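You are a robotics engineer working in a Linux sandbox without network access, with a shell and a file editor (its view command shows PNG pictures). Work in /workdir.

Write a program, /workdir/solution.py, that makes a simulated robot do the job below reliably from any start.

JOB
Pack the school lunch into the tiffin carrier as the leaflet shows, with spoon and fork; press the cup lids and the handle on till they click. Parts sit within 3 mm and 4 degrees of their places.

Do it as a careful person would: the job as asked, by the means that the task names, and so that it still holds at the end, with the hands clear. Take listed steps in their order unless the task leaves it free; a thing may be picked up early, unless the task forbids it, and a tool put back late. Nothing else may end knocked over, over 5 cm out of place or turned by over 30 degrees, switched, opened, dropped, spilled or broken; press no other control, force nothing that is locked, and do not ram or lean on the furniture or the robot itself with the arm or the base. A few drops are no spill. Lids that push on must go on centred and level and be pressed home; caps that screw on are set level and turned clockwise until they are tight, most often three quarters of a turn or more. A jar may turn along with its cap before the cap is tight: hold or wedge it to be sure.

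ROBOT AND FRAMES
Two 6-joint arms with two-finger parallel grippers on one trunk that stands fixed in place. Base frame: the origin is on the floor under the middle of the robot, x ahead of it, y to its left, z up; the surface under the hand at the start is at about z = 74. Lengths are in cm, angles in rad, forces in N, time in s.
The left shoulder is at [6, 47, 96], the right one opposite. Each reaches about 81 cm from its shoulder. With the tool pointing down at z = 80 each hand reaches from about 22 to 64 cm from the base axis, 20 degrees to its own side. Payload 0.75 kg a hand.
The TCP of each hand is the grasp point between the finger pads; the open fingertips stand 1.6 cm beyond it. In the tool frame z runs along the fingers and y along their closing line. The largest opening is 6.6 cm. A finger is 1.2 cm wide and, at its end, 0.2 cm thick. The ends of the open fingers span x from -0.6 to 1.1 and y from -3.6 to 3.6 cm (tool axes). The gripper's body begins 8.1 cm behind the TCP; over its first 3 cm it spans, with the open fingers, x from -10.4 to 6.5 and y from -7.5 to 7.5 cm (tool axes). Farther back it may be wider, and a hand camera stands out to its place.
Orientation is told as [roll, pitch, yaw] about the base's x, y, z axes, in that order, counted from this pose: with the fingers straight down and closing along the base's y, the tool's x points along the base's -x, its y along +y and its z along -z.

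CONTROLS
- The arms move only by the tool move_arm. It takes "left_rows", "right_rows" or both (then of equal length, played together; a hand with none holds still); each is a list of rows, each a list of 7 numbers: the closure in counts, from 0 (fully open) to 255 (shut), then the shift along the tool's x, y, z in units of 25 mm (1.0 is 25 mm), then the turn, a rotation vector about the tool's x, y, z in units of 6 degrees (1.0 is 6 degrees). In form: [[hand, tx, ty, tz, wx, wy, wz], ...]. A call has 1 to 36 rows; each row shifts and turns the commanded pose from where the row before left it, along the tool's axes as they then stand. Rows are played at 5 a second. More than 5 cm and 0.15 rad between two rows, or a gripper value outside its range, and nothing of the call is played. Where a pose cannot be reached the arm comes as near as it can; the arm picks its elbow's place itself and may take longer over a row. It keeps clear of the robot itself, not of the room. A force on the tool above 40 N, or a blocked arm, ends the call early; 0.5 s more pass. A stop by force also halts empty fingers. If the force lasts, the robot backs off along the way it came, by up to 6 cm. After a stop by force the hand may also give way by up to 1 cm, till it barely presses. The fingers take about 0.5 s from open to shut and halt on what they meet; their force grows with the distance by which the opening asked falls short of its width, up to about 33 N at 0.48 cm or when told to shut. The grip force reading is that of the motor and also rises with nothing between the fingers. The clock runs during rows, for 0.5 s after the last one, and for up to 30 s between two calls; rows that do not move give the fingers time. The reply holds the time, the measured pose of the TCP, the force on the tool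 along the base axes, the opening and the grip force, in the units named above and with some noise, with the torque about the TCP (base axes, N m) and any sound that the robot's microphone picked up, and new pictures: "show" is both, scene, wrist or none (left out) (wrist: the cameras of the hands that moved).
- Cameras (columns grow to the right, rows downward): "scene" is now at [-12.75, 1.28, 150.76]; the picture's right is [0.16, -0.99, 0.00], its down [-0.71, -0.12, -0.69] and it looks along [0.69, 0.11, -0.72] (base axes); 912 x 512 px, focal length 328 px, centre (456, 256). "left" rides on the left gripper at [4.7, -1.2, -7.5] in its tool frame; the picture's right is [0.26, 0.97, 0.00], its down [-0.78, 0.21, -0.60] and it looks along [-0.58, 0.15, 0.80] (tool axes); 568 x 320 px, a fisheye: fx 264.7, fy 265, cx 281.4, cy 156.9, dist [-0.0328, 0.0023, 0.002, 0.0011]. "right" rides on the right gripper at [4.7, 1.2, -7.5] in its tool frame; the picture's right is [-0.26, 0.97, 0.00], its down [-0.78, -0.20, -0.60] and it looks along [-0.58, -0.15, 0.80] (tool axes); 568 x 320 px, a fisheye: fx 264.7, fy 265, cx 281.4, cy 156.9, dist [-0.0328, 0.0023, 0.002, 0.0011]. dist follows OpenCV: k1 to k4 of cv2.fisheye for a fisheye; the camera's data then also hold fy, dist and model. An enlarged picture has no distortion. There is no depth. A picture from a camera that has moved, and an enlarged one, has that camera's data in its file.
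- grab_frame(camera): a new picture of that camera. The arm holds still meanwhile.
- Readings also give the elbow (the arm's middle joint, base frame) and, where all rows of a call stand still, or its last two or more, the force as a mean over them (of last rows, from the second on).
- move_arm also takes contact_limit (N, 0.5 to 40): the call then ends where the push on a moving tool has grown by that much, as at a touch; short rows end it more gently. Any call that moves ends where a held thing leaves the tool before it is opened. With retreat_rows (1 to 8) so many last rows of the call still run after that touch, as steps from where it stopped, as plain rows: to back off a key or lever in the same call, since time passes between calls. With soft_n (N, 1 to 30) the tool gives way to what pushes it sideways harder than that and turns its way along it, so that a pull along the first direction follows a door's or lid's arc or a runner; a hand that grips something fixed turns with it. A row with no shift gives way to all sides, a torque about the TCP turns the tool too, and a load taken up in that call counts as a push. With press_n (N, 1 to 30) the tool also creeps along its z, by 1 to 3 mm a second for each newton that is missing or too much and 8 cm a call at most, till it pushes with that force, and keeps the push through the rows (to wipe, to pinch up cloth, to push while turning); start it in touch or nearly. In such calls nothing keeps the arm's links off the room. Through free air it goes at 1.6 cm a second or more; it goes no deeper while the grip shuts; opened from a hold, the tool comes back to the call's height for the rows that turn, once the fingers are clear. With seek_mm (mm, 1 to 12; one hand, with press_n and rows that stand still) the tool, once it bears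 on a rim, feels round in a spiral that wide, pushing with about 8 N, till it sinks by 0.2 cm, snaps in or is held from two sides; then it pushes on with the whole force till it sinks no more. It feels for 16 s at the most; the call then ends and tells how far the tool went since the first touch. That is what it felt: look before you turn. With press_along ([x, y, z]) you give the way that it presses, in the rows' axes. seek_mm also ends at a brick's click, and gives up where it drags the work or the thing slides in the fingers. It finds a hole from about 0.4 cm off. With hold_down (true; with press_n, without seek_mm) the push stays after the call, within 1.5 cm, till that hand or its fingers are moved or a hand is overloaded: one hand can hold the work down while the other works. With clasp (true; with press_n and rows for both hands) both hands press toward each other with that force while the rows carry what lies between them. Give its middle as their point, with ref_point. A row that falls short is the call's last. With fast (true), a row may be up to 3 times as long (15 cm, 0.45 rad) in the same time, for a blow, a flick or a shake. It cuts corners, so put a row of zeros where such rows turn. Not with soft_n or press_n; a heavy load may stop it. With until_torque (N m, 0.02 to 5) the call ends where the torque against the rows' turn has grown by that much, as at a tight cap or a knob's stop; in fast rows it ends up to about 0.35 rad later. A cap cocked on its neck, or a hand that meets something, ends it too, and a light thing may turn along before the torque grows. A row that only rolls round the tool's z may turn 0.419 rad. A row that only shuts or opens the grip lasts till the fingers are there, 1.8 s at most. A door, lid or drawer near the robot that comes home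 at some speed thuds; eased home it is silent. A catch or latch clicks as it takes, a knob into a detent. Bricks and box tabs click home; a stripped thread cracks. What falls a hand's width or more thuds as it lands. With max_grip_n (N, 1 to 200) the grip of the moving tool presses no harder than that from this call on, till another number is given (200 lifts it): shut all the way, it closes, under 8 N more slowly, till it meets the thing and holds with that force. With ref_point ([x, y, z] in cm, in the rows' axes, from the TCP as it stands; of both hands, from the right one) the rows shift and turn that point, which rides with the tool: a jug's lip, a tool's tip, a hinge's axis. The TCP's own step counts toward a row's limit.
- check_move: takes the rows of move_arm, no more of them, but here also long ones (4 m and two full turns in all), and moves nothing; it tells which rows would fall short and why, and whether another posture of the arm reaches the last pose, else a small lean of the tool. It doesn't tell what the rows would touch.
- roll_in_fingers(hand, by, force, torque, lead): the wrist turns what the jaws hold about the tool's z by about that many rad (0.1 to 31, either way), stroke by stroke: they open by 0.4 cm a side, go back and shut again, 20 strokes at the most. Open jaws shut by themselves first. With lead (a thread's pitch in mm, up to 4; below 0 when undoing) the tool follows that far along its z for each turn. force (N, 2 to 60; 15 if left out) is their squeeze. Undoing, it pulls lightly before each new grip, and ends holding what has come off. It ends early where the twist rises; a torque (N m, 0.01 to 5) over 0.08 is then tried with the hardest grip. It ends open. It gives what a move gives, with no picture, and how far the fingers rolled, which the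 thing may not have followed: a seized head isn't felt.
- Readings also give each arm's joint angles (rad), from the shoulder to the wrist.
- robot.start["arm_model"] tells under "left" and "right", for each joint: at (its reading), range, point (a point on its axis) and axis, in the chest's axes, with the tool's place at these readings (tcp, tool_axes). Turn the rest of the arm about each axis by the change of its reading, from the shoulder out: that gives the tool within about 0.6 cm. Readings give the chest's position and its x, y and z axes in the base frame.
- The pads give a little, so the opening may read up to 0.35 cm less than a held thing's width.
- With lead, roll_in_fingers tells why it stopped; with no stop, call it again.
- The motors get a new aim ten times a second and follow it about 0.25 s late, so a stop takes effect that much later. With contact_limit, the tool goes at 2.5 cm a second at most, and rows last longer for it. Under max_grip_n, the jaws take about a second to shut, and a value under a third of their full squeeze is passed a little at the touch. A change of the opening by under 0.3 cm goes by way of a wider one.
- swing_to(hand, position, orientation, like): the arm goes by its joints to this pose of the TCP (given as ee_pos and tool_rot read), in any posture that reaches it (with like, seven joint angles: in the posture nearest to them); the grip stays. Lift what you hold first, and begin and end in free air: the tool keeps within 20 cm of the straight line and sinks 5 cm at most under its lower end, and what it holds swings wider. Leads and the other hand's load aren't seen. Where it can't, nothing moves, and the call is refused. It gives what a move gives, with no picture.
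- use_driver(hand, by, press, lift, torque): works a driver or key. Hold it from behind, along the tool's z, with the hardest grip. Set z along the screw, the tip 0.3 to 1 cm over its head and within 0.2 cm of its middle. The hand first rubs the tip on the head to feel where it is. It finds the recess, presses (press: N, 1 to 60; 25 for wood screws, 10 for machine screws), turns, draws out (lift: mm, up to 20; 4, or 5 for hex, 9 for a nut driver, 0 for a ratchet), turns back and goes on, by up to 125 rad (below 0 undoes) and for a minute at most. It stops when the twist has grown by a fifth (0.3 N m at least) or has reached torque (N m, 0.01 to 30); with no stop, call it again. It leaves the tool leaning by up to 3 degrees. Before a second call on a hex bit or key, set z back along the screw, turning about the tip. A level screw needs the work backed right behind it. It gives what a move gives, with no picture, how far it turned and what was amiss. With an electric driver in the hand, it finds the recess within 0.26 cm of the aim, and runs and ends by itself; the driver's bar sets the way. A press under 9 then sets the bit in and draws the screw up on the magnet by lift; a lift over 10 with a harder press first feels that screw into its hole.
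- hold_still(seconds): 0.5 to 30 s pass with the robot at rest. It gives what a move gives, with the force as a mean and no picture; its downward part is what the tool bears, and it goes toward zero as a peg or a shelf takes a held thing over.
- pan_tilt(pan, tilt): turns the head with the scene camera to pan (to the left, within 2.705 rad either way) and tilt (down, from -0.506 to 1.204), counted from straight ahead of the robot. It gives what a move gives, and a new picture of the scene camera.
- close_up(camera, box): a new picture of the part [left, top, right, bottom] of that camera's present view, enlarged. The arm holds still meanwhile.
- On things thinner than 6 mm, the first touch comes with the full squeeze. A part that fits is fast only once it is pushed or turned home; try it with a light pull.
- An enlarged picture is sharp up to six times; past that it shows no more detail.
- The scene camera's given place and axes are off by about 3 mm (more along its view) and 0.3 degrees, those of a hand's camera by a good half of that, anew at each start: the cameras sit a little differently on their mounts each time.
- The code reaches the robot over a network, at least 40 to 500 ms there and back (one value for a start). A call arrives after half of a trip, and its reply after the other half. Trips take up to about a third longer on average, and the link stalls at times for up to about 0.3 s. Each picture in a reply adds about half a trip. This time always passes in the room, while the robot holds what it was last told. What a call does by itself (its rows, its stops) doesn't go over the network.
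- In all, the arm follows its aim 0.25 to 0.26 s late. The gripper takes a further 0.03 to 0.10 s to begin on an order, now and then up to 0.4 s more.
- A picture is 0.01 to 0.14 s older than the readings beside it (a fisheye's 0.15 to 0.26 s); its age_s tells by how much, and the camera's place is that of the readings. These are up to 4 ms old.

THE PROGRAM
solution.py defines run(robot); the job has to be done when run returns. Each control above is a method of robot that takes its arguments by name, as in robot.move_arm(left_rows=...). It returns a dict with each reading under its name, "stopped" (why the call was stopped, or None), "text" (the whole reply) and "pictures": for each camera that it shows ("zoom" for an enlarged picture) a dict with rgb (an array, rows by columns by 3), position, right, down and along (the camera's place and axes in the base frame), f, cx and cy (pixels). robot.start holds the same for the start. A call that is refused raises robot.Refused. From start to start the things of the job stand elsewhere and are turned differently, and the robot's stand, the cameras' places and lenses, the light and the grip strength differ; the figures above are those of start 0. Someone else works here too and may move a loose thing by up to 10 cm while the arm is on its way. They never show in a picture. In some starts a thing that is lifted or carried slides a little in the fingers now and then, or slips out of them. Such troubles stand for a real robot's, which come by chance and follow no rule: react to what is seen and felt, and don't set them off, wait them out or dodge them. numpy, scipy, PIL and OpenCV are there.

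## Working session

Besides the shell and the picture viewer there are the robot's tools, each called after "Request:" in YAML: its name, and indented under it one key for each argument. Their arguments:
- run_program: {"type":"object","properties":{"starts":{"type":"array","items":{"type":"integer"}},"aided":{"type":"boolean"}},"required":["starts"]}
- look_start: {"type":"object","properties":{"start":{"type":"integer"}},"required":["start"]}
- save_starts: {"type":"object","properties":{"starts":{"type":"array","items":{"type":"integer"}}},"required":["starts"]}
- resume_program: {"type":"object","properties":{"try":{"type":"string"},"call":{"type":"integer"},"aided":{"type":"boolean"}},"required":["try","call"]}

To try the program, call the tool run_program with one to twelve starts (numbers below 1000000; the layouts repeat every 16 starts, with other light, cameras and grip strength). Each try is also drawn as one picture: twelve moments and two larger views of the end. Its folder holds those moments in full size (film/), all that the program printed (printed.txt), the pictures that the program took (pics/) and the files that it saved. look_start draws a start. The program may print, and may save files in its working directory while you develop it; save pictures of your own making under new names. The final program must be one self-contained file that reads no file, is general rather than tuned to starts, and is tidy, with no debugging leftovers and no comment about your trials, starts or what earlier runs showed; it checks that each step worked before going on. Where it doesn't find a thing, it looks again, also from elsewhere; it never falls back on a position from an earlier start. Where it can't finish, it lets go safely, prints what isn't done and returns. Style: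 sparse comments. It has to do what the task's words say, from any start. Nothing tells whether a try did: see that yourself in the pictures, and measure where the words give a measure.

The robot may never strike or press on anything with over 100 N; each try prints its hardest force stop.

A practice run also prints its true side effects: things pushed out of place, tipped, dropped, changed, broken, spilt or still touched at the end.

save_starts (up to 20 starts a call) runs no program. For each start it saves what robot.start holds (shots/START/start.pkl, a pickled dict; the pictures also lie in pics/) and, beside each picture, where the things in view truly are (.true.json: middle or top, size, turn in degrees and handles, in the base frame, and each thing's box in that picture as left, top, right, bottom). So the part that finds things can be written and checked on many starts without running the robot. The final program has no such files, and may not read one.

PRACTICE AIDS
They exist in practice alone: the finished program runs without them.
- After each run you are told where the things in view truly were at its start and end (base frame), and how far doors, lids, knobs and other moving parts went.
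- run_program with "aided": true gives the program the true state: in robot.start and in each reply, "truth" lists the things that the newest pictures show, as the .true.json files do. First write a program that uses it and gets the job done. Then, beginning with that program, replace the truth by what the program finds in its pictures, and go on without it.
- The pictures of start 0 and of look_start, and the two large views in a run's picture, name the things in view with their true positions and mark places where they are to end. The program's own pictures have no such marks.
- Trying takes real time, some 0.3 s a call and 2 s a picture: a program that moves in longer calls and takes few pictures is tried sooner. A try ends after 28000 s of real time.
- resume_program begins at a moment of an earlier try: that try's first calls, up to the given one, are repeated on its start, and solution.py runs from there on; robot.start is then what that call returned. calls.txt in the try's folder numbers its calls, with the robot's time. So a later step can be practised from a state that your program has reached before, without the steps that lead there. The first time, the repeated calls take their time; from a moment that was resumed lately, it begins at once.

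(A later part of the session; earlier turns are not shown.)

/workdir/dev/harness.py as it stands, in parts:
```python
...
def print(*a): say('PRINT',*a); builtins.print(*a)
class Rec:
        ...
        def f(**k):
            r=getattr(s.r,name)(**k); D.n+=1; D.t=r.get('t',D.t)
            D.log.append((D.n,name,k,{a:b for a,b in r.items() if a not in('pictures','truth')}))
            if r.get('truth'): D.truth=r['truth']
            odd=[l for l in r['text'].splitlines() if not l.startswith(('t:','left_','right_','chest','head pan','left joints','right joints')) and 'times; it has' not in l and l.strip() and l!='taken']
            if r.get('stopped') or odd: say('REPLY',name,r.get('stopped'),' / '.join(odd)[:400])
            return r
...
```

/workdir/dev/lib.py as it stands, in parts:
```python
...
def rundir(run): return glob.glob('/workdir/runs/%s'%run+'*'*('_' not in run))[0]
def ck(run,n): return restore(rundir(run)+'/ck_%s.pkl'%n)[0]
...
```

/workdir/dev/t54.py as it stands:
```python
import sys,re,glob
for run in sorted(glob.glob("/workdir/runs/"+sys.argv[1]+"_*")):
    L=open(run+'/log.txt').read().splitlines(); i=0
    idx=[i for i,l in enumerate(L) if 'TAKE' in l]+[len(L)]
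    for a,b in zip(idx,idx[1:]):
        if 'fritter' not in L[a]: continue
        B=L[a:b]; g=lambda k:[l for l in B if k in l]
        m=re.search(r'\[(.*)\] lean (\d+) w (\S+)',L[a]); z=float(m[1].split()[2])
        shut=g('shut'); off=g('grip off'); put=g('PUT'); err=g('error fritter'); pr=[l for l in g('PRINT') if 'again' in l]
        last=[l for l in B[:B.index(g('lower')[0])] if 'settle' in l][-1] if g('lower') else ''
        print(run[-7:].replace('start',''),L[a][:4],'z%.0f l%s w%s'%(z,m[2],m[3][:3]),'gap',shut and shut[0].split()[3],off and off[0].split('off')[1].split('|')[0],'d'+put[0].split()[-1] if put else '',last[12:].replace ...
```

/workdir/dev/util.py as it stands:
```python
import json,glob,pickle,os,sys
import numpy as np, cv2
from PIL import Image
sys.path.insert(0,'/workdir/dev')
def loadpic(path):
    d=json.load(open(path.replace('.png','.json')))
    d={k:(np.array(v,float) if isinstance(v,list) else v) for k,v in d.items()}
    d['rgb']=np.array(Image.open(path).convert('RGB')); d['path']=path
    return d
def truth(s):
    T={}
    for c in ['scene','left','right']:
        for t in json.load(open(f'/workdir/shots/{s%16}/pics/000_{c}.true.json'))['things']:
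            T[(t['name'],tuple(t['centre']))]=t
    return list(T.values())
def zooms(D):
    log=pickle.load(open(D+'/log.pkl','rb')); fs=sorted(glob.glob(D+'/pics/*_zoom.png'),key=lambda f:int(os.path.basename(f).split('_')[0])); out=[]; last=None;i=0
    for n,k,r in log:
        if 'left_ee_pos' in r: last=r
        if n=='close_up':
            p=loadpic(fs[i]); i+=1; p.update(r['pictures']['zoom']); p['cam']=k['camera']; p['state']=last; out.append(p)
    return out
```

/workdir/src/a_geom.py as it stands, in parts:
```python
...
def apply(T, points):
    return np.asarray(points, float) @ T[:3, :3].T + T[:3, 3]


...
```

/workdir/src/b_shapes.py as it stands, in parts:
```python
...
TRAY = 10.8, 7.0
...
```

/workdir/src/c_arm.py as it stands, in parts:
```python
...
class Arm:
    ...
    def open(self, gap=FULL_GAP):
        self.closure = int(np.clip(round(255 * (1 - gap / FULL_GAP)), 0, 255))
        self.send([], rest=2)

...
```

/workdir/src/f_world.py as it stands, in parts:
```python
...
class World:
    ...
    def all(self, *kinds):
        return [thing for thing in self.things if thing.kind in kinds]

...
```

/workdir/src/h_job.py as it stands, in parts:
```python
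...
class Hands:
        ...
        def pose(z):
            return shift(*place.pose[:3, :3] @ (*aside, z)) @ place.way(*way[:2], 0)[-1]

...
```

```bash
cd /workdir; grep -h "REPLY" runs/02*/log.txt | grep -v "snap" | cut -c1-260 | sed 's/^ *[0-9]* *[0-9.]* //' | sed 's/[0-9.]\+/N/g' | sort | uniq -c | sort -rn | head -20; python3 - <<'E'
import pickle
L=pickle.load(open('/workdir/runs/023_start5/log.pkl','rb'))
for e in L:
    if 'out of reach' in e[3]['text']:
        print(e[0],{k:v for k,v in e[3].items() if not k.startswith(('left','right','chest'))}); break
E
```

```text
     18 REPLY move_arm None stops so far: N
     12 REPLY move_arm stopped in row N (left hand): the held thing left the tool; the commanded pose is now the measured one stopped in row N (left hand): the held thing left the tool; the commanded pose is now the measured one
      6 REPLY move_arm None left hand out of reach, approached as far as the arm can: row N (row N: the arm is stretched; short by N cm and N rad)
      5 REPLY move_arm None left hand out of reach, approached as far as the arm can: row N (row N: joint N at its end (N is at the shoulder); short by N cm and N rad)
      1 REPLY swing_to None stops so far: N
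      1 REPLY move_arm stopped in row N (right hand): the held thing left the tool; the commanded pose is now the measured one stopped in row N (right hand): the held thing left the tool; the commanded pose is now the measured one
      1 REPLY move_arm stopped in row N (left hand): the held thing left the tool; the commanded pose is now the measured one heard: thud / stopped in row N (left hand): the held thing left the tool; the commanded pose is now the measured one
      1 REPLY move_arm stopped in row N (left hand): the arm was blocked (hand on something outside); the commanded pose is now the measured one stops so far: N / stopped in row N (left hand): the arm was blocked (hand on something outside); the commande
      1 REPLY move_arm None heard: thud, thud, thud
      1 REPLY move_arm None heard: thud
219 {'stopped': None, 'text': "t: 427.1\nleft_ee_pos: [59.43, 30.84, 95.62]\nleft_tool_rot: [0.142, 0.118, 3.0]\nleft_force: [0.5, -0.2, -3.8]\nleft_ft_torque: [0.07, -0.01, 0.09]\nleft_finger_gap: 4.79\nleft_finger_force: 0.1\nleft_joint angles: [0.248, 0.661, 0.0, 0.935, 0.129, 1.412, -3.056]\nleft_elbow: [28.58, 41.28, 115.72]\nleft hand out of reach, approached as far as the arm can: row 5 (row 5: joint 6 at its end (1 is at the shoulder); short by 3.2 cm and 0.087 rad)\nright_ee_pos: [30.09, -34.59, 105.66]\nright_tool_rot: [0.03, -0.01, 0.017]\nright_force: [0.5, 0.3, 1.0]\nright_ft_torque: [0.01, -0.01, -0.01]\nright_finger_gap: 6.63\nright_finger_force: 0.0\nright_joint angles: [0.459, -0.305, 0.0, 1.902, 0.023, 1.524, 0.44]\nright_elbow: [2.97, -48.45, 126.4]\nleft joints allow a turn about the tool's z of: [0.0, -6.109]\nchest position: [-0.01, -0.01, 96.01]\nchest axes: [[1.0, 0.0, 0.0], [0.0, 1.0, 0.0], [0.0, 0.0, 1.0]]\nhead pan, tilt: [0.302, 0.801]",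 't': 427.1, 'head pan, tilt': [0.302, 0.801]}
```

```bash
cd /workdir/dev; export OMP_NUM_THREADS=1 OPENBLAS_NUM_THREADS=1; python3 t67.py; python3 t54.py 023 | cut -c1-200
```

```text
021 0 379 gap 3.13 tilt 0 fall 0.8 moved x 0.36 y 0.15 zx 0.14 hand [ 0.01  0.   -0.02] err 0.44 open 3.72
021 0 407 gap 2.79 tilt 2 fall 0.2 moved x -0.11 y -0.05 zx -0.40 hand [ 0.    0.   -0.01] err 0.15 open 3.32
021 0 434 gap 3.28 tilt 0 fall 0.9 moved x 0.05 y 0.10 zx 0.26 hand [-0.03 -0.1   0.01] err 0.16 open 3.79
021 0 463 gap 2.98 tilt 1 fall 0.8 moved x -0.03 y -0.00 zx 0.25 hand [ 0.03 -0.01 -0.12] err 0.09 open 3.56
021 0 517 gap 2.96 tilt 0 fall 0.9 moved x 0.06 y -0.06 zx 0.13 hand [ 0.04 -0.01 -0.02] err 0.08 open 3.56
022 1 314 gap 2.98 tilt 1 fall 0.4 moved x -0.41 y 0.09 zx 0.14 hand [-0.03  0.02  0.05] err 0.26 open 3.54
022 1 360 gap 3.29 tilt 0 fall 0.7 moved x 0.03 y -0.09 zx 0.26 hand [-0.07  0.1  -0.16] err 0.07 open 3.78
022 1 391 gap 3.42 tilt 1 fall 0.8 moved x 0.04 y -0.09 zx 0.38 hand [-0.02  0.01  0.  ] err 0.12 open 3.88
022 1 460 gap 3.17 tilt 0 fall 0.5 moved x -0.05 y 0.04 zx 0.26 hand [-0.19 -0.02 -0.23] err 0.11 open 3.65
022 11 364 gap 3.12 tilt 1 fall 0.7 moved x 0.05 y 0.05 zx 0.26 hand [ 0.03  0.04 -0.01] err 0.07 open 3.70
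022 11 484 gap 3.38 tilt 1 fall 1.8 moved x 0.04 y 0.10 zx -0.36 hand [-0.08  0.15  0.03] err 0.34 open 3.87
022 11 553 gap 3.26 tilt 1 fall 0.4 moved x 0.08 y 0.11 zx 0.15 hand [-0.04  0.02  0.02] err 0.09 open 3.75
022 11 620 gap 3.01 tilt 0 fall 0.5 moved x 0.06 y -0.00 zx 0.14 hand [ 0.1   0.02 -0.01] err 0.34 open 3.42
022 2 381 gap 2.89 tilt 9 fall 0.9 moved x 0.17 y -0.08 zx 0.25 hand [-0.09 -0.06  0.  ] err 0.21 open 3.47
022 2 407 gap 3.05 tilt 4 fall 0.1 moved x -0.27 y -0.16 zx -0.34 hand [0.09 0.07 0.03] err 0.29 open 3.54
022 2 435 gap 2.98 tilt 11 fall 0.2 moved x -0.96 y 0.13 zx -0.44 hand [ 0.13 -0.03  0.06] err 0.75 open 3.48
022 2 466 gap 2.9 tilt 0 fall 0.5 moved x -0.01 y 0.01 zx 0.37 hand [-0.04  0.02  0.04] err 0.07 open 3.54
022 2 498 gap 3.27 tilt 1 fall 1.2 moved x 0.09 y 0.12 zx 0.18 hand [ 0.04 -0.03 -0.02] err 0.16 open 3.78
022 2 524 gap 3.07 tilt 1 fall 0.4 moved x -0.06 y 0.09 zx 0.26 hand [-0.01 -0.03 -0.06] err 0.15 open 3.68
022 2 558 gap 3.29 tilt 0 fall 0.5 moved x -0.05 y 0.18 zx 0.26 hand [-0.09 -0.03  0.08] err 0.15 open 3.87
022 2 586 gap 2.7 tilt 0 fall 0.1 moved x -0.02 y -0.01 zx 0.37 hand [ 0.04 -0.03 -0.06] err 0.10 open 3.29
022 3 367 gap 3.01 tilt 1 fall 0.6 moved x 0.22 y 0.03 zx 0.13 hand [ 0.03 -0.02 -0.02] err 0.32 open 3.58
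022 3 435 gap 3.2 tilt 0 fall 0.6 moved x 0.05 y -0.04 zx 0.26 hand [0.08 0.04 0.01] err 0.15 open 3.73
022 3 465 gap 3.35 tilt 112 fall 0.5 moved x -0.07 y 0.05 zx 0.27 hand [ 0.04 -0.02 -0.01] err 0.12 open 3.92
022 3 513 gap 2.81 tilt 12 fall 0.2 moved x 0.38 y 0.05 zx 0.26 hand [ 0.02  0.12 -0.04] err 0.42 open 3.27
022 4 351 gap 3.03 tilt 1 fall 0.7 moved x 0.02 y 0.02 zx 0.27 hand [0.04 0.01 0.01] err 0.12 open 3.57
022 4 382 gap 3.25 tilt 1 fall 0.7 moved x 0.04 y 0.02 zx 0.27 hand [-0.15  0.01  0.  ] err 0.13 open 3.85
022 4 411 gap 3.17 tilt 14 fall 0.2 moved x -0.30 y -0.29 zx 0.26 hand [-0.1   0.03  0.02] err 0.33 open 3.76
022 4 445 gap 3.14 tilt 1 fall 0.4 moved x 0.01 y 0.01 zx 0.26 hand [ 0.01 -0.03  0.05] err 0.05 open 3.76
022 7 350 gap 3.13 tilt 1 fall 0.6 moved x 0.05 y 0.02 zx 0.15 hand [-0.01  0.02 -0.04] err 0.17 open 3.61
022 7 379 gap 3.26 tilt 0 fall 0.7 moved x -0.06 y -0.09 zx 0.26 hand [0.   0.01 0.01] err 0.15 open 3.74
022 7 405 gap 3.24 tilt 1 fall 0.3 moved x 0.07 y 0.09 zx 0.16 hand [ 0.    0.   -0.01] err 0.16 open 3.69
022 7 433 gap 3.36 tilt 0 fall 0.4 moved x 0.04 y -0.03 zx 0.26 hand [-0.02 -0.03  0.  ] err 0.04 open 3.94
023 10 352 gap 3.39 tilt 1 fall 1.0 moved x 0.05 y 0.05 zx 0.27 hand [-0.15  0.04 -0.19] err 0.06 open 3.88
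023 10 383 gap 3.42 tilt 7 fall 1.2 moved x 0.08 y -0.38 zx 0.26 hand [ 0.04 -0.01  0.09] err 0.41 open 3.94
023 10 534 gap 3.43 tilt 0 fall 0.1 moved x 0.59 y -0.07 zx 0.38 hand [-0.05  0.03 -0.05] err 0.91 open 0.60
023 12 334 gap 3.42 tilt 1 fall 0.9 moved x 0.06 y -0.01 zx 0.25 hand [0.01 0.   0.02] err 0.19 open 4.00
023 12 360 gap 3.4 tilt 3 fall 1.1 moved x 0.25 y 0.06 zx 0.19 hand [-0.1   0.14 -0.11] err 0.25 open 3.97
023 12 384 gap 3.4 tilt 1 fall 1.1 moved x 0.07 y 0.05 zx 0.27 hand [-0.13  0.05 -0.21] err 0.14 open 4.01
023 12 409 gap 3.4 tilt 1 fall 0.9 moved x 0.01 y 0.06 zx 0.26 hand [ 0.    0.02 -0.01] err 0.03 open 3.98
023 6 352 gap 3.42 tilt 1 fall 1.2 moved x 0.01 y -0.00 zx 0.28 hand [ 0.11  0.05 -0.02] err 0.08 open 3.99
023 6 381 gap 3.38 tilt 3 fall 1.2 moved x 0.26 y 0.21 zx 0.19 hand [0.08 0.11 0.01] err 0.38 open 3.99
023 6 408 gap 3.26 tilt 7 fall 0.4 moved x -0.25 y 0.09 zx -0.60 hand [0.06 0.   0.06] err 0.38 open 3.60
023 6 436 gap 2.99 tilt 8 fall 0.4 moved x -0.28 y 0.08 zx -0.50 hand [ 0.04 -0.03  0.04] err 0.04 open 3.61
023 6 464 gap 3.38 tilt 0 fall 1.2 moved x -0.01 y 0.02 zx 0.26 hand [ 0.02 -0.01  0.03] err 0.05 open 3.98
023 6 494 gap 3.44 tilt 1 fall 1.2 moved x -0.12 y -0.10 zx 0.27 hand [ 0.09 -0.04  0.19] err 0.26 open 4.02
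023 8 377 gap 3.36 tilt 0 fall 1.3 moved x 0.05 y 0.01 zx 0.27 hand [-0.12  0.   -0.19] err 0.18 open 3.90
023 8 411 gap 3.36 tilt 1 fall 1.1 moved x 0.03 y 0.06 zx 0.27 hand [0.07 0.03 0.04] err 0.05 open 3.90
023 8 448 gap 3.37 tilt 7 fall 0.8 moved x -0.11 y 0.18 zx -0.38 hand [ 0.01  0.04 -0.01] err 0.01 open 3.89
023 8 474 gap 3.1 tilt 1 fall 0.2 moved x 0.07 y 0.12 zx 0.38 hand [-0.03 -0.11  0.  ] err 0.14 open 3.67
023 8 502 gap 3.38 tilt 1 fall 0.7 moved x 0.06 y 0.05 zx 0.25 hand [-0.01 -0.05  0.  ] err 0.07 open 3.99
023 9 358 gap 3.38 tilt 0 fall 1.2 moved x -0.13 y 0.30 zx -0.37 hand [ 0.    0.   -0.02] err 0.71 open 3.96
023 9 389 gap 2.95 tilt 2 fall 0.6 moved x -0.08 y 0.03 zx 0.35 hand [-0.16  0.05 -0.05] err 0.05 open 3.45
023 9 418 gap 3.38 tilt 1 fall 1.3 moved x -0.02 y -0.06 zx 0.28 hand [ 0.03 -0.03  0.1 ] err 0.15 open 3.98
023 9 450 gap 3.44 tilt 0 fall 1.0 moved x -0.04 y 0.00 zx 0.26 hand [-0.01  0.01  0.02] err 0.05 open 4.02
023 9 474 gap 3.39 tilt 0 fall 1.1 moved x -0.01 y -0.02 zx 0.15 hand [-0.08  0.03 -0.15] err 0.02 open 3.90
10  328 z74 l15 w3.4 gap 3.39  [-0.10 -0.04 -0.11  d0.8 True 1 [0.06 -0.01 0.08  [0.01 0.06 0.03] aside 0.06  
10  356 z74 l15 w3.4 gap 3.42  [0.03 -0.04 -0.02  d1.0 True 2 [0.02 0.01 0.05  [-0.34 -0.22  0.06] aside 0.41  
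10  391 z85 l15 w3.1 gap 3.77 []   [] FAIL
10  404 z85 l22 w3.1 gap 3.81 []   [] FAIL
10  420 z85 l15 w3.1 gap 2.6  [-0.10 -0.02 0.37  d0  [] FAIL
10  443 z85 l0 w3.3 gap 3.77 []   [] FAIL
10  459 z85 l22 w3.1 gap 2.55 []   [] FAIL
10  475 z85 l15 w3.1 gap 3.42  [0.16 -0.01 0.30  d0.2  [] FAIL
10  498 z85 l22 w3.1 gap 3.56 []   [] FAIL
10  515 z85 l22 w3.1 gap 3.43  [0.25 -0.02 0.60  d0.2 True 0 [-0.01 0.01 0.03  [-0.9   0.1   0.01] aside 0.91  
10  542 z85 l8 w3.4 gap 5.0 []   [] FAIL
12  303 z74 l15 w3.4 gap 3.42  [-0.11 -0.03 -0.01  d0.6 True 6 [-0.03 -0.04 0.03  [-0.02  0.19 -0.  ] aside 0.19  
12  338 z74 l8 w3.4 gap 3.4  [0.08 -0.04 -0.03  d0.8 True 0 [0.00 0.07 -0.03  [-0.18  0.17  0.04] aside 0.25  
12  364 z74 l15 w3.4 gap 3.4  [-0.04 -0.00 -0.24  d1.2 True 0 [0.05 -0.04 0.12  [-0.11 -0.08  0.04] aside 0.14  
12  388 z74 l15 w3.4 gap 3.4  [0.03 -0.03 -0.18  d1.0 True 1 [-0.02 -0.01 0.10  [ 0.03 -0.02  0.05] aside 0.03  
_6  326 z74 l15 w3.4 gap 3.42  [-0.06 -0.02 -0.24  d1.0 True 2 [0.07 0.04 0.08  [0.06 0.05 0.  ] aside 0.08  
_6  356 z74 l8 w3.4 gap 3.38  [-0.10 -0.06 -0.04  d1.0 True 2 [0.03 -0.02 0.08  [-0.25  0.28  0.02] aside 0.38  
_6  389 z85 l22 w3.1 gap 3.26  [-0.56 0.04 -0.17  d0.3 True 1 [-0.06 -0.06 0.00  [-0.35  0.15  0.01] aside 0.38  
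_6  416 z85 l22 w3.1 gap 2.99  [-0.38 -0.10 0.19  d0.2 False 3 [0.09 -0.04 -0.07  [-0.03 -0.03  0.04] aside 0.04  
_6  440 z74 l15 w3.4 gap 3.38  [-0.02 -0.08 -0.07  d1.2 True 2 [-0.00 0.04 0.00  [-0.04 -0.03  0.01] aside 0.05  
_6  468 z74 l15 w3.4 gap 3.44  [-0.16 -0.05 -0.20  d1.2 True 2 [-0.00 0.06 0.07  [ 0.21 -0.14  0.04] aside 0.26  
_8  356 z74 l15 w3.4 gap 3.36  [-0.01 0.04 -0.13  d1.0 True 0 [0.05 -0.05 -0.05  [0.04 0.17 0.04] aside 0.18  
_8  381 z74 l15 w3.4 gap 3.36  [-0.06 0.03 -0.06  d1.0 True 3 [0.01 -0.05 -0.09  [0.05 0.03 0.05] aside 0.05  
_8  415 z74 l22 w3.4 gap 3.37  [0.22 0.22 -0.06  d1.0 True 1 [0.01 0.05 0.04  [-0.01  0.    0.  ] aside 0.01  FAIL
_8  456 z85 l22 w3.1 gap 3.1  [-0.85 0.38 1.09  d0 True 2 [-0.04 0.00 0.08  [0.13 0.03 0.05] aside 0.14  
_8  478 z74 l15 w3.4 gap 3.38  [-0.14 0.06 -0.01  d0.8 True 0 [-0.01 0.02 0.05  [0.07 0.   0.04] aside 0.07  
_9  334 z74 l22 w3.4 gap 3.38  [0.08 -0.12 -0.24  d1.0 True 2 [-0.02 0.05 -0.04  [-0.04  0.71  0.07] aside 0.71  
_9  366 z85 l22 w3.1 gap 2.95  [-0.17 -0.05 0.12  d0.2 False 3 [-0.18 0.05 -0.37  [-0.01  0.05  0.01] aside 0.05  
_9  393 z74 l15 w3.4 gap 3.38  [-0.05 -0.07 -0.11  d1.0 True 2 [0.05 -0.05 -0.00  [-0.15 -0.03  0.06] aside 0.15  
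_9  422 z74 l15 w3.4 gap 3.44  [-0.06 -0.02 -0.15  d1.0 True 4 [-0.03 0.07 0.08  [0.02 0.05 0.01] aside 0.05  
_9  454 z74 l8 w3.4 gap 3.39  [-0.11 -0.02 -0.13  d1.2 True 0 [0.04 0.05 0.07  [ 0.01 -0.02  0.04] aside 0.02  
```

```bash
cd /workdir/dev; export OMP_NUM_THREADS=1 OPENBLAS_NUM_THREADS=1; cat > t68.py <<'E'
from lib import *
for s in range(16):
    print(s,[(round(t['tilt']),round(t['centre'][2]-74,2)) for t in truth(s) if 'fritter' in t['name']],[(round(t['tilt']),round(t['centre'][2]-74,2)) for t in truth(s) if 'egg' in t['name']])
for run in sorted(glob.glob('/workdir/runs/02[1-9]_*')):
    run=os.path.basename(run)
    try: n=min(int(f.split('_')[-1][:-4]) for f in glob.glob(rundir(run)+'/ck_*'))
    except: continue
    J=ck(run,n); W=J.world
    print(run,[round(max((min(TRAY - np.abs(apply(inv(tray.pose), f.pose[:3, 3])[:2])) for tray in W.all("tray")), default=0),1) for f in W.all('fritter')])
E
python3 t68.py; cd ..; grep -h -B3 "stretched" runs/02*/log.txt | cut -c1-220 | head -30
```

```text
0 [(0, 1.4), (0, 1.4), (0, 1.4), (0, 1.4)] [(0, 1.3), (0, 1.3)]
1 [(0, 1.4), (0, 1.4), (0, 1.4), (0, 1.4)] [(0, 1.0), (0, 1.0)]
2 [(0, 1.4), (11, 1.6), (0, 1.4), (0, 1.4)] [(0, 1.3), (0, 1.3)]
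3 [(0, 1.4), (2, 1.9), (0, 1.8), (0, 1.4)] [(0, 1.0), (0, 1.0)]
4 [(0, 1.8), (0, 1.4), (13, 1.6), (0, 1.4)] [(0, 1.0), (0, 1.0)]
5 [(13, 1.6), (0, 1.4), (0, 1.4), (0, 1.4)] [(0, 1.3), (0, 1.3)]
6 [(0, 1.4), (0, 1.8), (0, 1.4), (0, 1.8)] [(0, 1.0), (0, 1.3)]
7 [(0, 1.4), (0, 1.4), (0, 1.4), (0, 1.8)] [(0, 1.3), (0, 1.0)]
8 [(0, 1.4), (0, 1.4), (0, 1.8), (0, 1.4)] [(0, 1.0), (0, 1.3)]
9 [(0, 1.4), (0, 1.8), (0, 1.8), (0, 1.4)] [(0, 1.0), (0, 1.3)]
10 [(0, 1.4), (12, 1.6), (0, 1.4), (0, 1.4)] [(0, 1.0), (0, 1.0)]
11 [(0, 1.8), (1, 1.9), (0, 1.4), (0, 1.4)] [(0, 1.0), (0, 1.0)]
12 [(0, 1.4), (0, 1.4), (0, 1.4), (0, 1.8)] [(0, 1.3), (0, 1.3)]
13 [(0, 1.4), (0, 1.4), (0, 1.8), (0, 1.8)] [(0, 1.0), (0, 1.3)]
14 [(0, 1.8), (0, 1.4), (0, 1.4), (0, 1.4)] [(0, 1.0), (0, 1.3)]
15 [(12, 1.6), (0, 1.8), (0, 1.4), (0, 1.8)] [(0, 1.0), (0, 1.3)]
021_start0 [np.float64(-13.9), np.float64(-4.0), np.float64(-6.8), np.float64(-2.4)]
021_start11 [np.float64(1.8), np.float64(-2.4), np.float64(-5.8), np.float64(6.1)]
021_start7 [np.float64(-22.4), np.float64(1.7), np.float64(-5.3), np.float64(-2.3)]
022_start1 [np.float64(-1.7), np.float64(-10.4), np.float64(-4.3), np.float64(-3.5)]
022_start11 [np.float64(1.8), np.float64(-2.4), np.float64(-5.8), np.float64(6.1)]
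022_start2 [np.float64(-4.3), np.float64(-18.7), np.float64(-8.6), np.float64(-1.6)]
022_start3 [np.float64(-4.2), np.float64(6.9), np.float64(-1.9), np.float64(1.9)]
022_start4 [np.float64(-5.4), np.float64(-1.6), np.float64(2.5), np.float64(-1.5)]
022_start7 [np.float64(-14.2), np.float64(-4.3), np.float64(3.8), np.float64(-2.1)]
023_start10 [np.float64(-5.5), np.float64(-1.6), np.float64(-7.7), np.float64(-2.4)]
023_start12 [np.float64(-4.2), np.float64(-11.7), np.float64(-4.9), np.float64(4.8)]
023_start5 [np.float64(-12.0), np.float64(-4.0), np.float64(-3.5), np.float64(-1.5)]
023_start6 [np.float64(-9.3), np.float64(6.0), np.float64(-4.7), np.float64(4.1)]
023_start8 [np.float64(-2.4), np.float64(-4.3), np.float64(-5.5), np.float64(3.2)]
023_start9 [np.float64(-21.2), np.float64(-4.7), np.float64(3.9), np.float64(3.8)]
 221  441.7 TRUTH frame [57.6, 27.2, 83.8] yaw 175.0 tilt 0.0 mine [57.76 26.62] -4.4 | plain tin [0.1  0.01] z[ 5.4 11. ] yaw -38 tilt 0 | stew cup [-2.7  -0.14] z[6.2 9.3] yaw -50 tilt 0 | sauce cup [2.91 0.05] z[6.2 9
 221  441.7 CHECKPOINT 221 done 6 cpu 119 22:32 MB 481
 221  441.7 TAKE left cup lid [32.52  9.1  73.97] lean 8 w 5.0/6.6
 222  455.3 REPLY move_arm None left hand out of reach, approached as far as the arm can: row 4 (row 4: the arm is stretched; short by 2.0 cm and 0.105 rad)
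--
 223  456.4 TRUTH frame [57.6, 27.2, 83.8] yaw 175.0 tilt 0.0 mine [57.76 26.62] -4.4 | plain tin [0.1  0.01] z[ 5.4 11. ] yaw -38 tilt 0 | stew cup [-2.7  -0.14] z[6.2 9.3] yaw -50 tilt 0 | sauce cup [ 2.92 -0.05] z[6.2
 223  456.4 CHECKPOINT 223 done 6 cpu 131 22:32 MB 481
 223  456.4 TAKE left cup lid [32.54 19.04 74.  ] lean 8 w 5.0/6.6
 224  470.2 REPLY move_arm None left hand out of reach, approached as far as the arm can: row 1 (row 1: the arm is stretched; short by 3.4 cm and 0.122 rad)
--
 225  472.2 CHECKPOINT 225 done 6 cpu 144 22:33 MB 481
 225  472.2 TAKE left cup lid [32.54 19.04 74.  ] lean 8 w 5.0/6.6
 226  486.9 REPLY move_arm None left hand out of reach, approached as far as the arm can: row 1 (row 1: joint 2 at its end (1 is at the shoulder); short by 1.4 cm and 0.035 rad)
 227  487.9 REPLY move_arm None left hand out of reach, approached as far as the arm can: row 1 (row 1: the arm is stretched; short by 1.2 cm and 0.087 rad)
--
 229  513.3 CHECKPOINT 229 done 6 cpu 169 22:34 MB 481
 229  513.3 TAKE left cup lid [32.54 19.04 74.  ] lean 8 w 5.0/6.6
 230  530.1 REPLY move_arm None left hand out of reach, approached as far as the arm can: row 2 (row 2: joint 6 at its end (1 is at the shoulder); short by 2.7 cm and 0.157 rad)
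 231  533.2 REPLY move_arm None left hand out of reach, approached as far as the arm can: row 12 (row 12: the arm is stretched; short by 0.9 cm and 0.035 rad)
 232  534.3 REPLY move_arm None left hand out of reach, approached as far as the arm can: row 1 (row 1: the arm is stretched; short by 0.6 cm and 0.052 rad)
--
 232  534.3 TRUTH frame [54.1, 25.4, 83.8] yaw -147.0 tilt 0.0 mine [57.76 26.62] -4.4 | plain tin [ 0.08 -0.05] z[ 5.4 11. ] yaw -38 tilt 0 | stew cup [-2.72 -0.14] z[6.2 9.3] yaw -50 tilt 0 | sauce cup [2.88 0.03] z[6.
 232  534.3 CHECKPOINT 232 done 6 cpu 185 22:35 MB 481
 232  534.3 TAKE left cup lid [32.54 19.04 74.  ] lean 8 w 5.0/6.6
 233  548.6 REPLY move_arm None left hand out of reach, approached as far as the arm can: row 1 (row 1: the arm is stretched; short by 2.9 cm and 0.122 rad)
```

```bash
cd /workdir; sed -n 1,110p src/e_find.py; sed -n '/^ 391 /,/^ 420 /p' runs/023_start10/log.txt | cut -c1-230
```

```text
# ---------------------------------------------------------------- finding the things

AREA = 22.0, 76.0, -26.0, 70.0
COUNTS = {"frame": 1, "noodle tin": 1, "divided tin": 1, "plain tin": 1, "lid": 1, "stand": 1, "handle": 1, "egg": 2,
          "fritter": 4, "sauce cup": 1, "stew cup": 1, "cup lid": 2, "tray": 1}
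FOOD = "egg", "fritter"
# A patch of colour on a thing: its name, height and half sizes.
PATCHES = {"fritter": ("fritter", 1.45, 1.4, 1.4), "egg": ("yolk", 1.9, 1.1, 1.1), "sauce cup": ("sauce", 2.8, 1.7, 1.7),
           "stew cup": ("stew", 2.8, 1.7, 1.7), "cup lid": ("teal", 1.2, 2.1, 2.1), "closed cup": ("teal", 3.7, 2.1, 2.1),
           "noodle tin": ("noodle", 4.5, 3.5, 3.5), "handle": ("black", 4.0, 3.2, 0.6),
           "stand": ("wood", 3.0, 2.0, 5.0), "tray": ("steel", 0.3, 10.0, 6.3)}


def resting(thing, slide=0.3, bed=None):
    """A thing that stands on a bed, given by its likely height and the doubt about that; food may also lean."""
    height, lean = thing.pose[2, 3] - TABLE, 0.04 * (thing.kind == "egg")
    bed, rise = (height, 0.25) if height > 1.2 else bed or ((0.15, 0.25) if thing.kind in FOOD else (0, 0.03))
    likely = np.r_[0, 0, bed - height, np.cross(thing.pose[:3, 2], UP) * (lean_of(thing.pose) < 0.5)]
    spread = [slide, slide, rise, lean, lean, 0.3 * slide * bool(thing.shape.turns)]
    return Loose([thing], spread, shift(*thing.pose[:3, 3]), likely=likely)


def slotted(piece, slot):
    """A spoon or fork that stands in a slot, which sets its turn."""
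    off = inv(piece.pose) @ slot
    off = off @ turn(2, piece.shape.askew(yaw_of(off)) - yaw_of(off))
    return Loose([piece], [0.15, 0.15, 0.05, 0.03, 0.05, 0.005], likely=untwist(off))


def seated(thing, entry):
    """A part that has been let go in its place."""
    rise, lean = (0.25, 0.04) if entry.guide else (0.06, 0.03 * (thing.kind == "egg"))
    return Loose([thing], [0.3, 0.3, rise, lean, lean, 0.1 * bool(thing.shape.turns)])


def colour_seeds(view, kind):
    name, z, length, width = PATCHES[kind]
    step = 0.2 if length < 4 else 0.4
    grid = np.stack(np.meshgrid(np.arange(*AREA[:2], step), np.arange(*AREA[2:], step), TABLE + z), -1)[:, :, 0]
    mask, table = (np.float32(view.pick(view.colour(colour) & view.filled, view.project(grid))) for colour in (name, "table"))
    mask, norm, count = (mask - table, np.inf, 1) if kind == "tray" else (mask, 2, COUNTS[kind] + 7)
    n = int((max(length, width) + 3) / step)
    x, y = np.meshgrid(*[np.arange(-n, n + 1) * step] * 2)
    yaws, fits = np.arange(0, np.pi, 0.2) if length != width else [0], []
    for yaw in yaws:
        u, v = x * np.cos(yaw) + y * np.sin(yaw), y * np.cos(yaw) - x * np.sin(yaw)
        inner, near, far = (np.linalg.norm([u / (length + k), v / (width + k)], norm, axis=0) < 1 for k in (0, 1, 2.5))
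        fits.append(cv2.filter2D(mask, -1, inner / inner.sum() - (far & ~near) / (far & ~near).sum()))
    on_table = np.minimum(cv2.GaussianBlur(table, (0, 0), (3 + width) / step) / 0.35, 1)
    best = cv2.GaussianBlur(np.max(fits, axis=0), (0, 0), 1.5) * on_table
    best[grid[..., 0] > AREA[1] - 2 * max(0, width - 2.5)] = 0
    top = (best == cv2.dilate(best, np.ones((int(3 / step) | 1,) * 2))) & (best > 0.2)
    seeds = sorted(zip(-best[top], map(tuple, grid[top]), np.argmax(fits, axis=0)[top]))[:count]
    return [flat(*point[:2], yaw=yaws[i]) for _, point, i in seeds]


def ring_seeds(view, kind):
    found = []
    for x, y in itertools.product(np.arange(AREA[0] + 7, AREA[1], 7.0), np.arange(AREA[2] + 5, AREA[3], 7.0)):
        thing = Thing("plain tin" if "tin" in kind else "lid", flat(x, y))
        found.append((scan([view], thing, 3.6, 0.4), thing.pose))
    return [pose for score, pose in sorted(found, key=lambda item: -item[0])[:9] if score > 0]


def colour_share(views, name, points, others=(), unseen=0.5):
    hits = np.concatenate([view.pick(view.colour(name), view.project(points[view.sees(points, others)])) for view in views])
    return hits.mean() if len(hits) > 4 else unseen


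def patch_share(views, kind, pose, others):
    name, z, length, width = PATCHES[kind]
    return colour_share(views, name, apply(pose, np.vstack([ring(length * k, z, 16, width * k) for k in (0.45, 0.9)])), others)


def edge_share(views, thing, others, chosen):
    hits = [np.zeros(0)]
    for view in views:
        marks = view.outline(thing, others)
        marks = marks[chosen(marks)]
        if len(marks):
            offsets, strength = view.peaks(*view.normals(thing.pose, marks)[1:], marks[:, 9:], 3)
            hits.append(((strength > 0.3) & (np.abs(offsets) < 1.5)).any(1))
    return np.concatenate(hits).sum() / (sum(map(len, hits)) + 1)


def likeness(views, group, others=()):
    """How well a fitted thing's edges and colours agree with the pictures, from 0 to 1."""
    thing = group.things[0]
    others = [other for other in others if other is not thing]
    score = 0.5 + group.support / 2 if thing.kind == "tray" else group.support * min(1, group.count / 25)
    length, width = thing.shape.corners.max(0)[:2] + 1
    around = apply(thing.pose, ring(length, 0, 40, width) * (1.15 if thing.kind == "tray" else 1))
    if thing.kind not in FOOD and thing.pose[2, 3] < TABLE + 0.3:
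        score *= min(1, 0.3 + colour_share(views, "table", around, [thing, *others]) / 0.6)
    if thing.kind in PATCHES:
        score *= min(1, patch_share(views, thing.kind, thing.pose, others) / (0.35 if thing.kind in ("stew cup", "tray") else 0.6))
    elif "tin" in thing.kind:
        score *= 1 - patch_share(views, "noodle tin", thing.pose, others)
    if thing.kind == "egg":
        score *= min(1, 0.3 + colour_share(views, "white", apply(thing.pose, ring(2.1, 1.9, 24, 1.7)), others) / 0.5)
    if thing.kind == "stew cup":
        wall = apply(thing.pose, np.vstack([ring(2.3, z, 24) for z in (1.0, 1.7, 2.4)]))
        score *= 1 - 0.7 * colour_share(views, "bright", wall, [thing, *others], 0)
    if thing.kind == "divided tin":
        score *= min(1, edge_share(views, thing, others, lambda marks: np.isclose(marks[:, 2], DIVIDER)) / 0.6)
    return score


 391  935.4   fit f0391 cam [0.02 0.01 0.00 | -0.0 0.1 -0.0] frame 0.84/317 [-0.00 0.01 0.00 | -0.0 0.0 -0.1] divided tin 0.64/493 [0.07 0.01 -0.00 | -0.0 -0.0 -0.0] fritter 0.84/76 [-0.01 0.04 0.06 | 0.0 0.0 0.0] fritter 0.80/94 
 391  935.4   error fritter [-0.33 -0.22  0.06] aside 0.40 h 0.06 lean 0.0 yaw 0.0
 391  935.4   error fritter [-0.04  0.03  0.04] aside 0.05 h 0.04 lean 0.0 yaw 0.0
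 391  935.4 PLACED fritter False try 1
 391  935.4 TRUTH frame [53.5, 23.1, 83.8] yaw -91.0 tilt 0.0 mine [52.92 23.54] -91.0 | divided tin [-0.1  0.1] z[10.4 16. ] yaw 179 tilt 0 | fritter [-2.54  2.06] z[11.2 14.1] yaw 61 tilt 0 | fritter [2.16 2.24] z[11.2 14.1] yaw
 391  935.4 CHECKPOINT 391 done 10 cpu 376 22:49 MB 493
 391  935.4 TAKE left fritter [54.99 26.02 85.23] lean 15 w 3.1/5.0
 395  947.6   fit f0395 cam [0.03 0.01 0.01 | 0.1 0.0 -0.0]
 397  947.6   fit f0397 cam [0.03 0.01 0.01 | -0.0 0.0 0.0] fritter 0.69/80 [-0.04 0.04 0.09 | -0.0 -0.0 0.0]
 397  947.6   settle True 0 [0.13 -0.00 0.38 | -0.5 -0.5 -0.3]
 398  953.3   move z14.8 [-0.08 0.01 -0.19 | -0.0 0.3 0.1] F [3.4, -0.8, 3.4]
 400  955.9   settle True 2 [0.02 -0.08 -0.12 | -0.2 0.1 -0.2]
 401  962.4   shut 3.77 3.8
 401  962.4 PRINT Trying again: the fritter is not between the fingers.
 403  966.1   move z17.9 [-0.03 0.00 -0.10 | 0.1 0.3 -0.3] F [-0.8, 0.2, -4.3]
 404  967.7   move z17.8 [0.04 0.10 -0.03 | 0.2 -0.2 -0.3] F [-11.3, 6.4, -1.2]
 404  967.7 TRUTH frame [53.6, 23.1, 83.8] yaw -92.0 tilt 0.0 mine [52.91 23.52] -91.1 | divided tin [-0.11  0.3 ] z[10.4 16. ] yaw 177 tilt 0 | fritter [-2.58  2.31] z[11.2 14.1] yaw 60 tilt 0 | fritter [2.22 2.28] z[11.2 14.1] y
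 404  967.7 CHECKPOINT 404 done 10 cpu 382 22:50 MB 493
 404  967.7 TAKE left fritter [54.94 26.03 85.32] lean 22 w 3.1/5.0
 408  981.5   fit f0408 cam [-0.06 -0.03 -0.10 | 0.1 -0.2 0.1]
 410  981.5   fit f0410 cam [0.06 0.05 0.01 | -0.0 0.0 0.0] fritter 0.61/79 [0.32 0.03 -0.09 | 0.0 -0.0 -0.0]
 412  987.6   settle True 2 [-0.05 -0.04 -0.11 | 0.6 0.6 0.1]
 413  990.0   move z14.8 [0.00 0.14 -0.42 | 0.1 0.2 -0.2] F [-5.3, 0.6, 6.2]
 416  994.1   settle False 3 [0.04 0.03 -0.32 | -0.7 0.1 -0.0]
 417 1000.8   shut 3.81 8.0
 417 1000.8 PRINT Trying again: the fritter is not between the fingers.
 419 1006.3   move z17.8 [-0.03 0.03 0.03 | -0.0 -0.2 -0.3] F [-0.8, 0.9, -3.9]
 420 1007.9   move z17.9 [-0.06 0.01 0.11 | -0.1 -0.0 -0.4] F [11.9, -5.9, -0.1]
```

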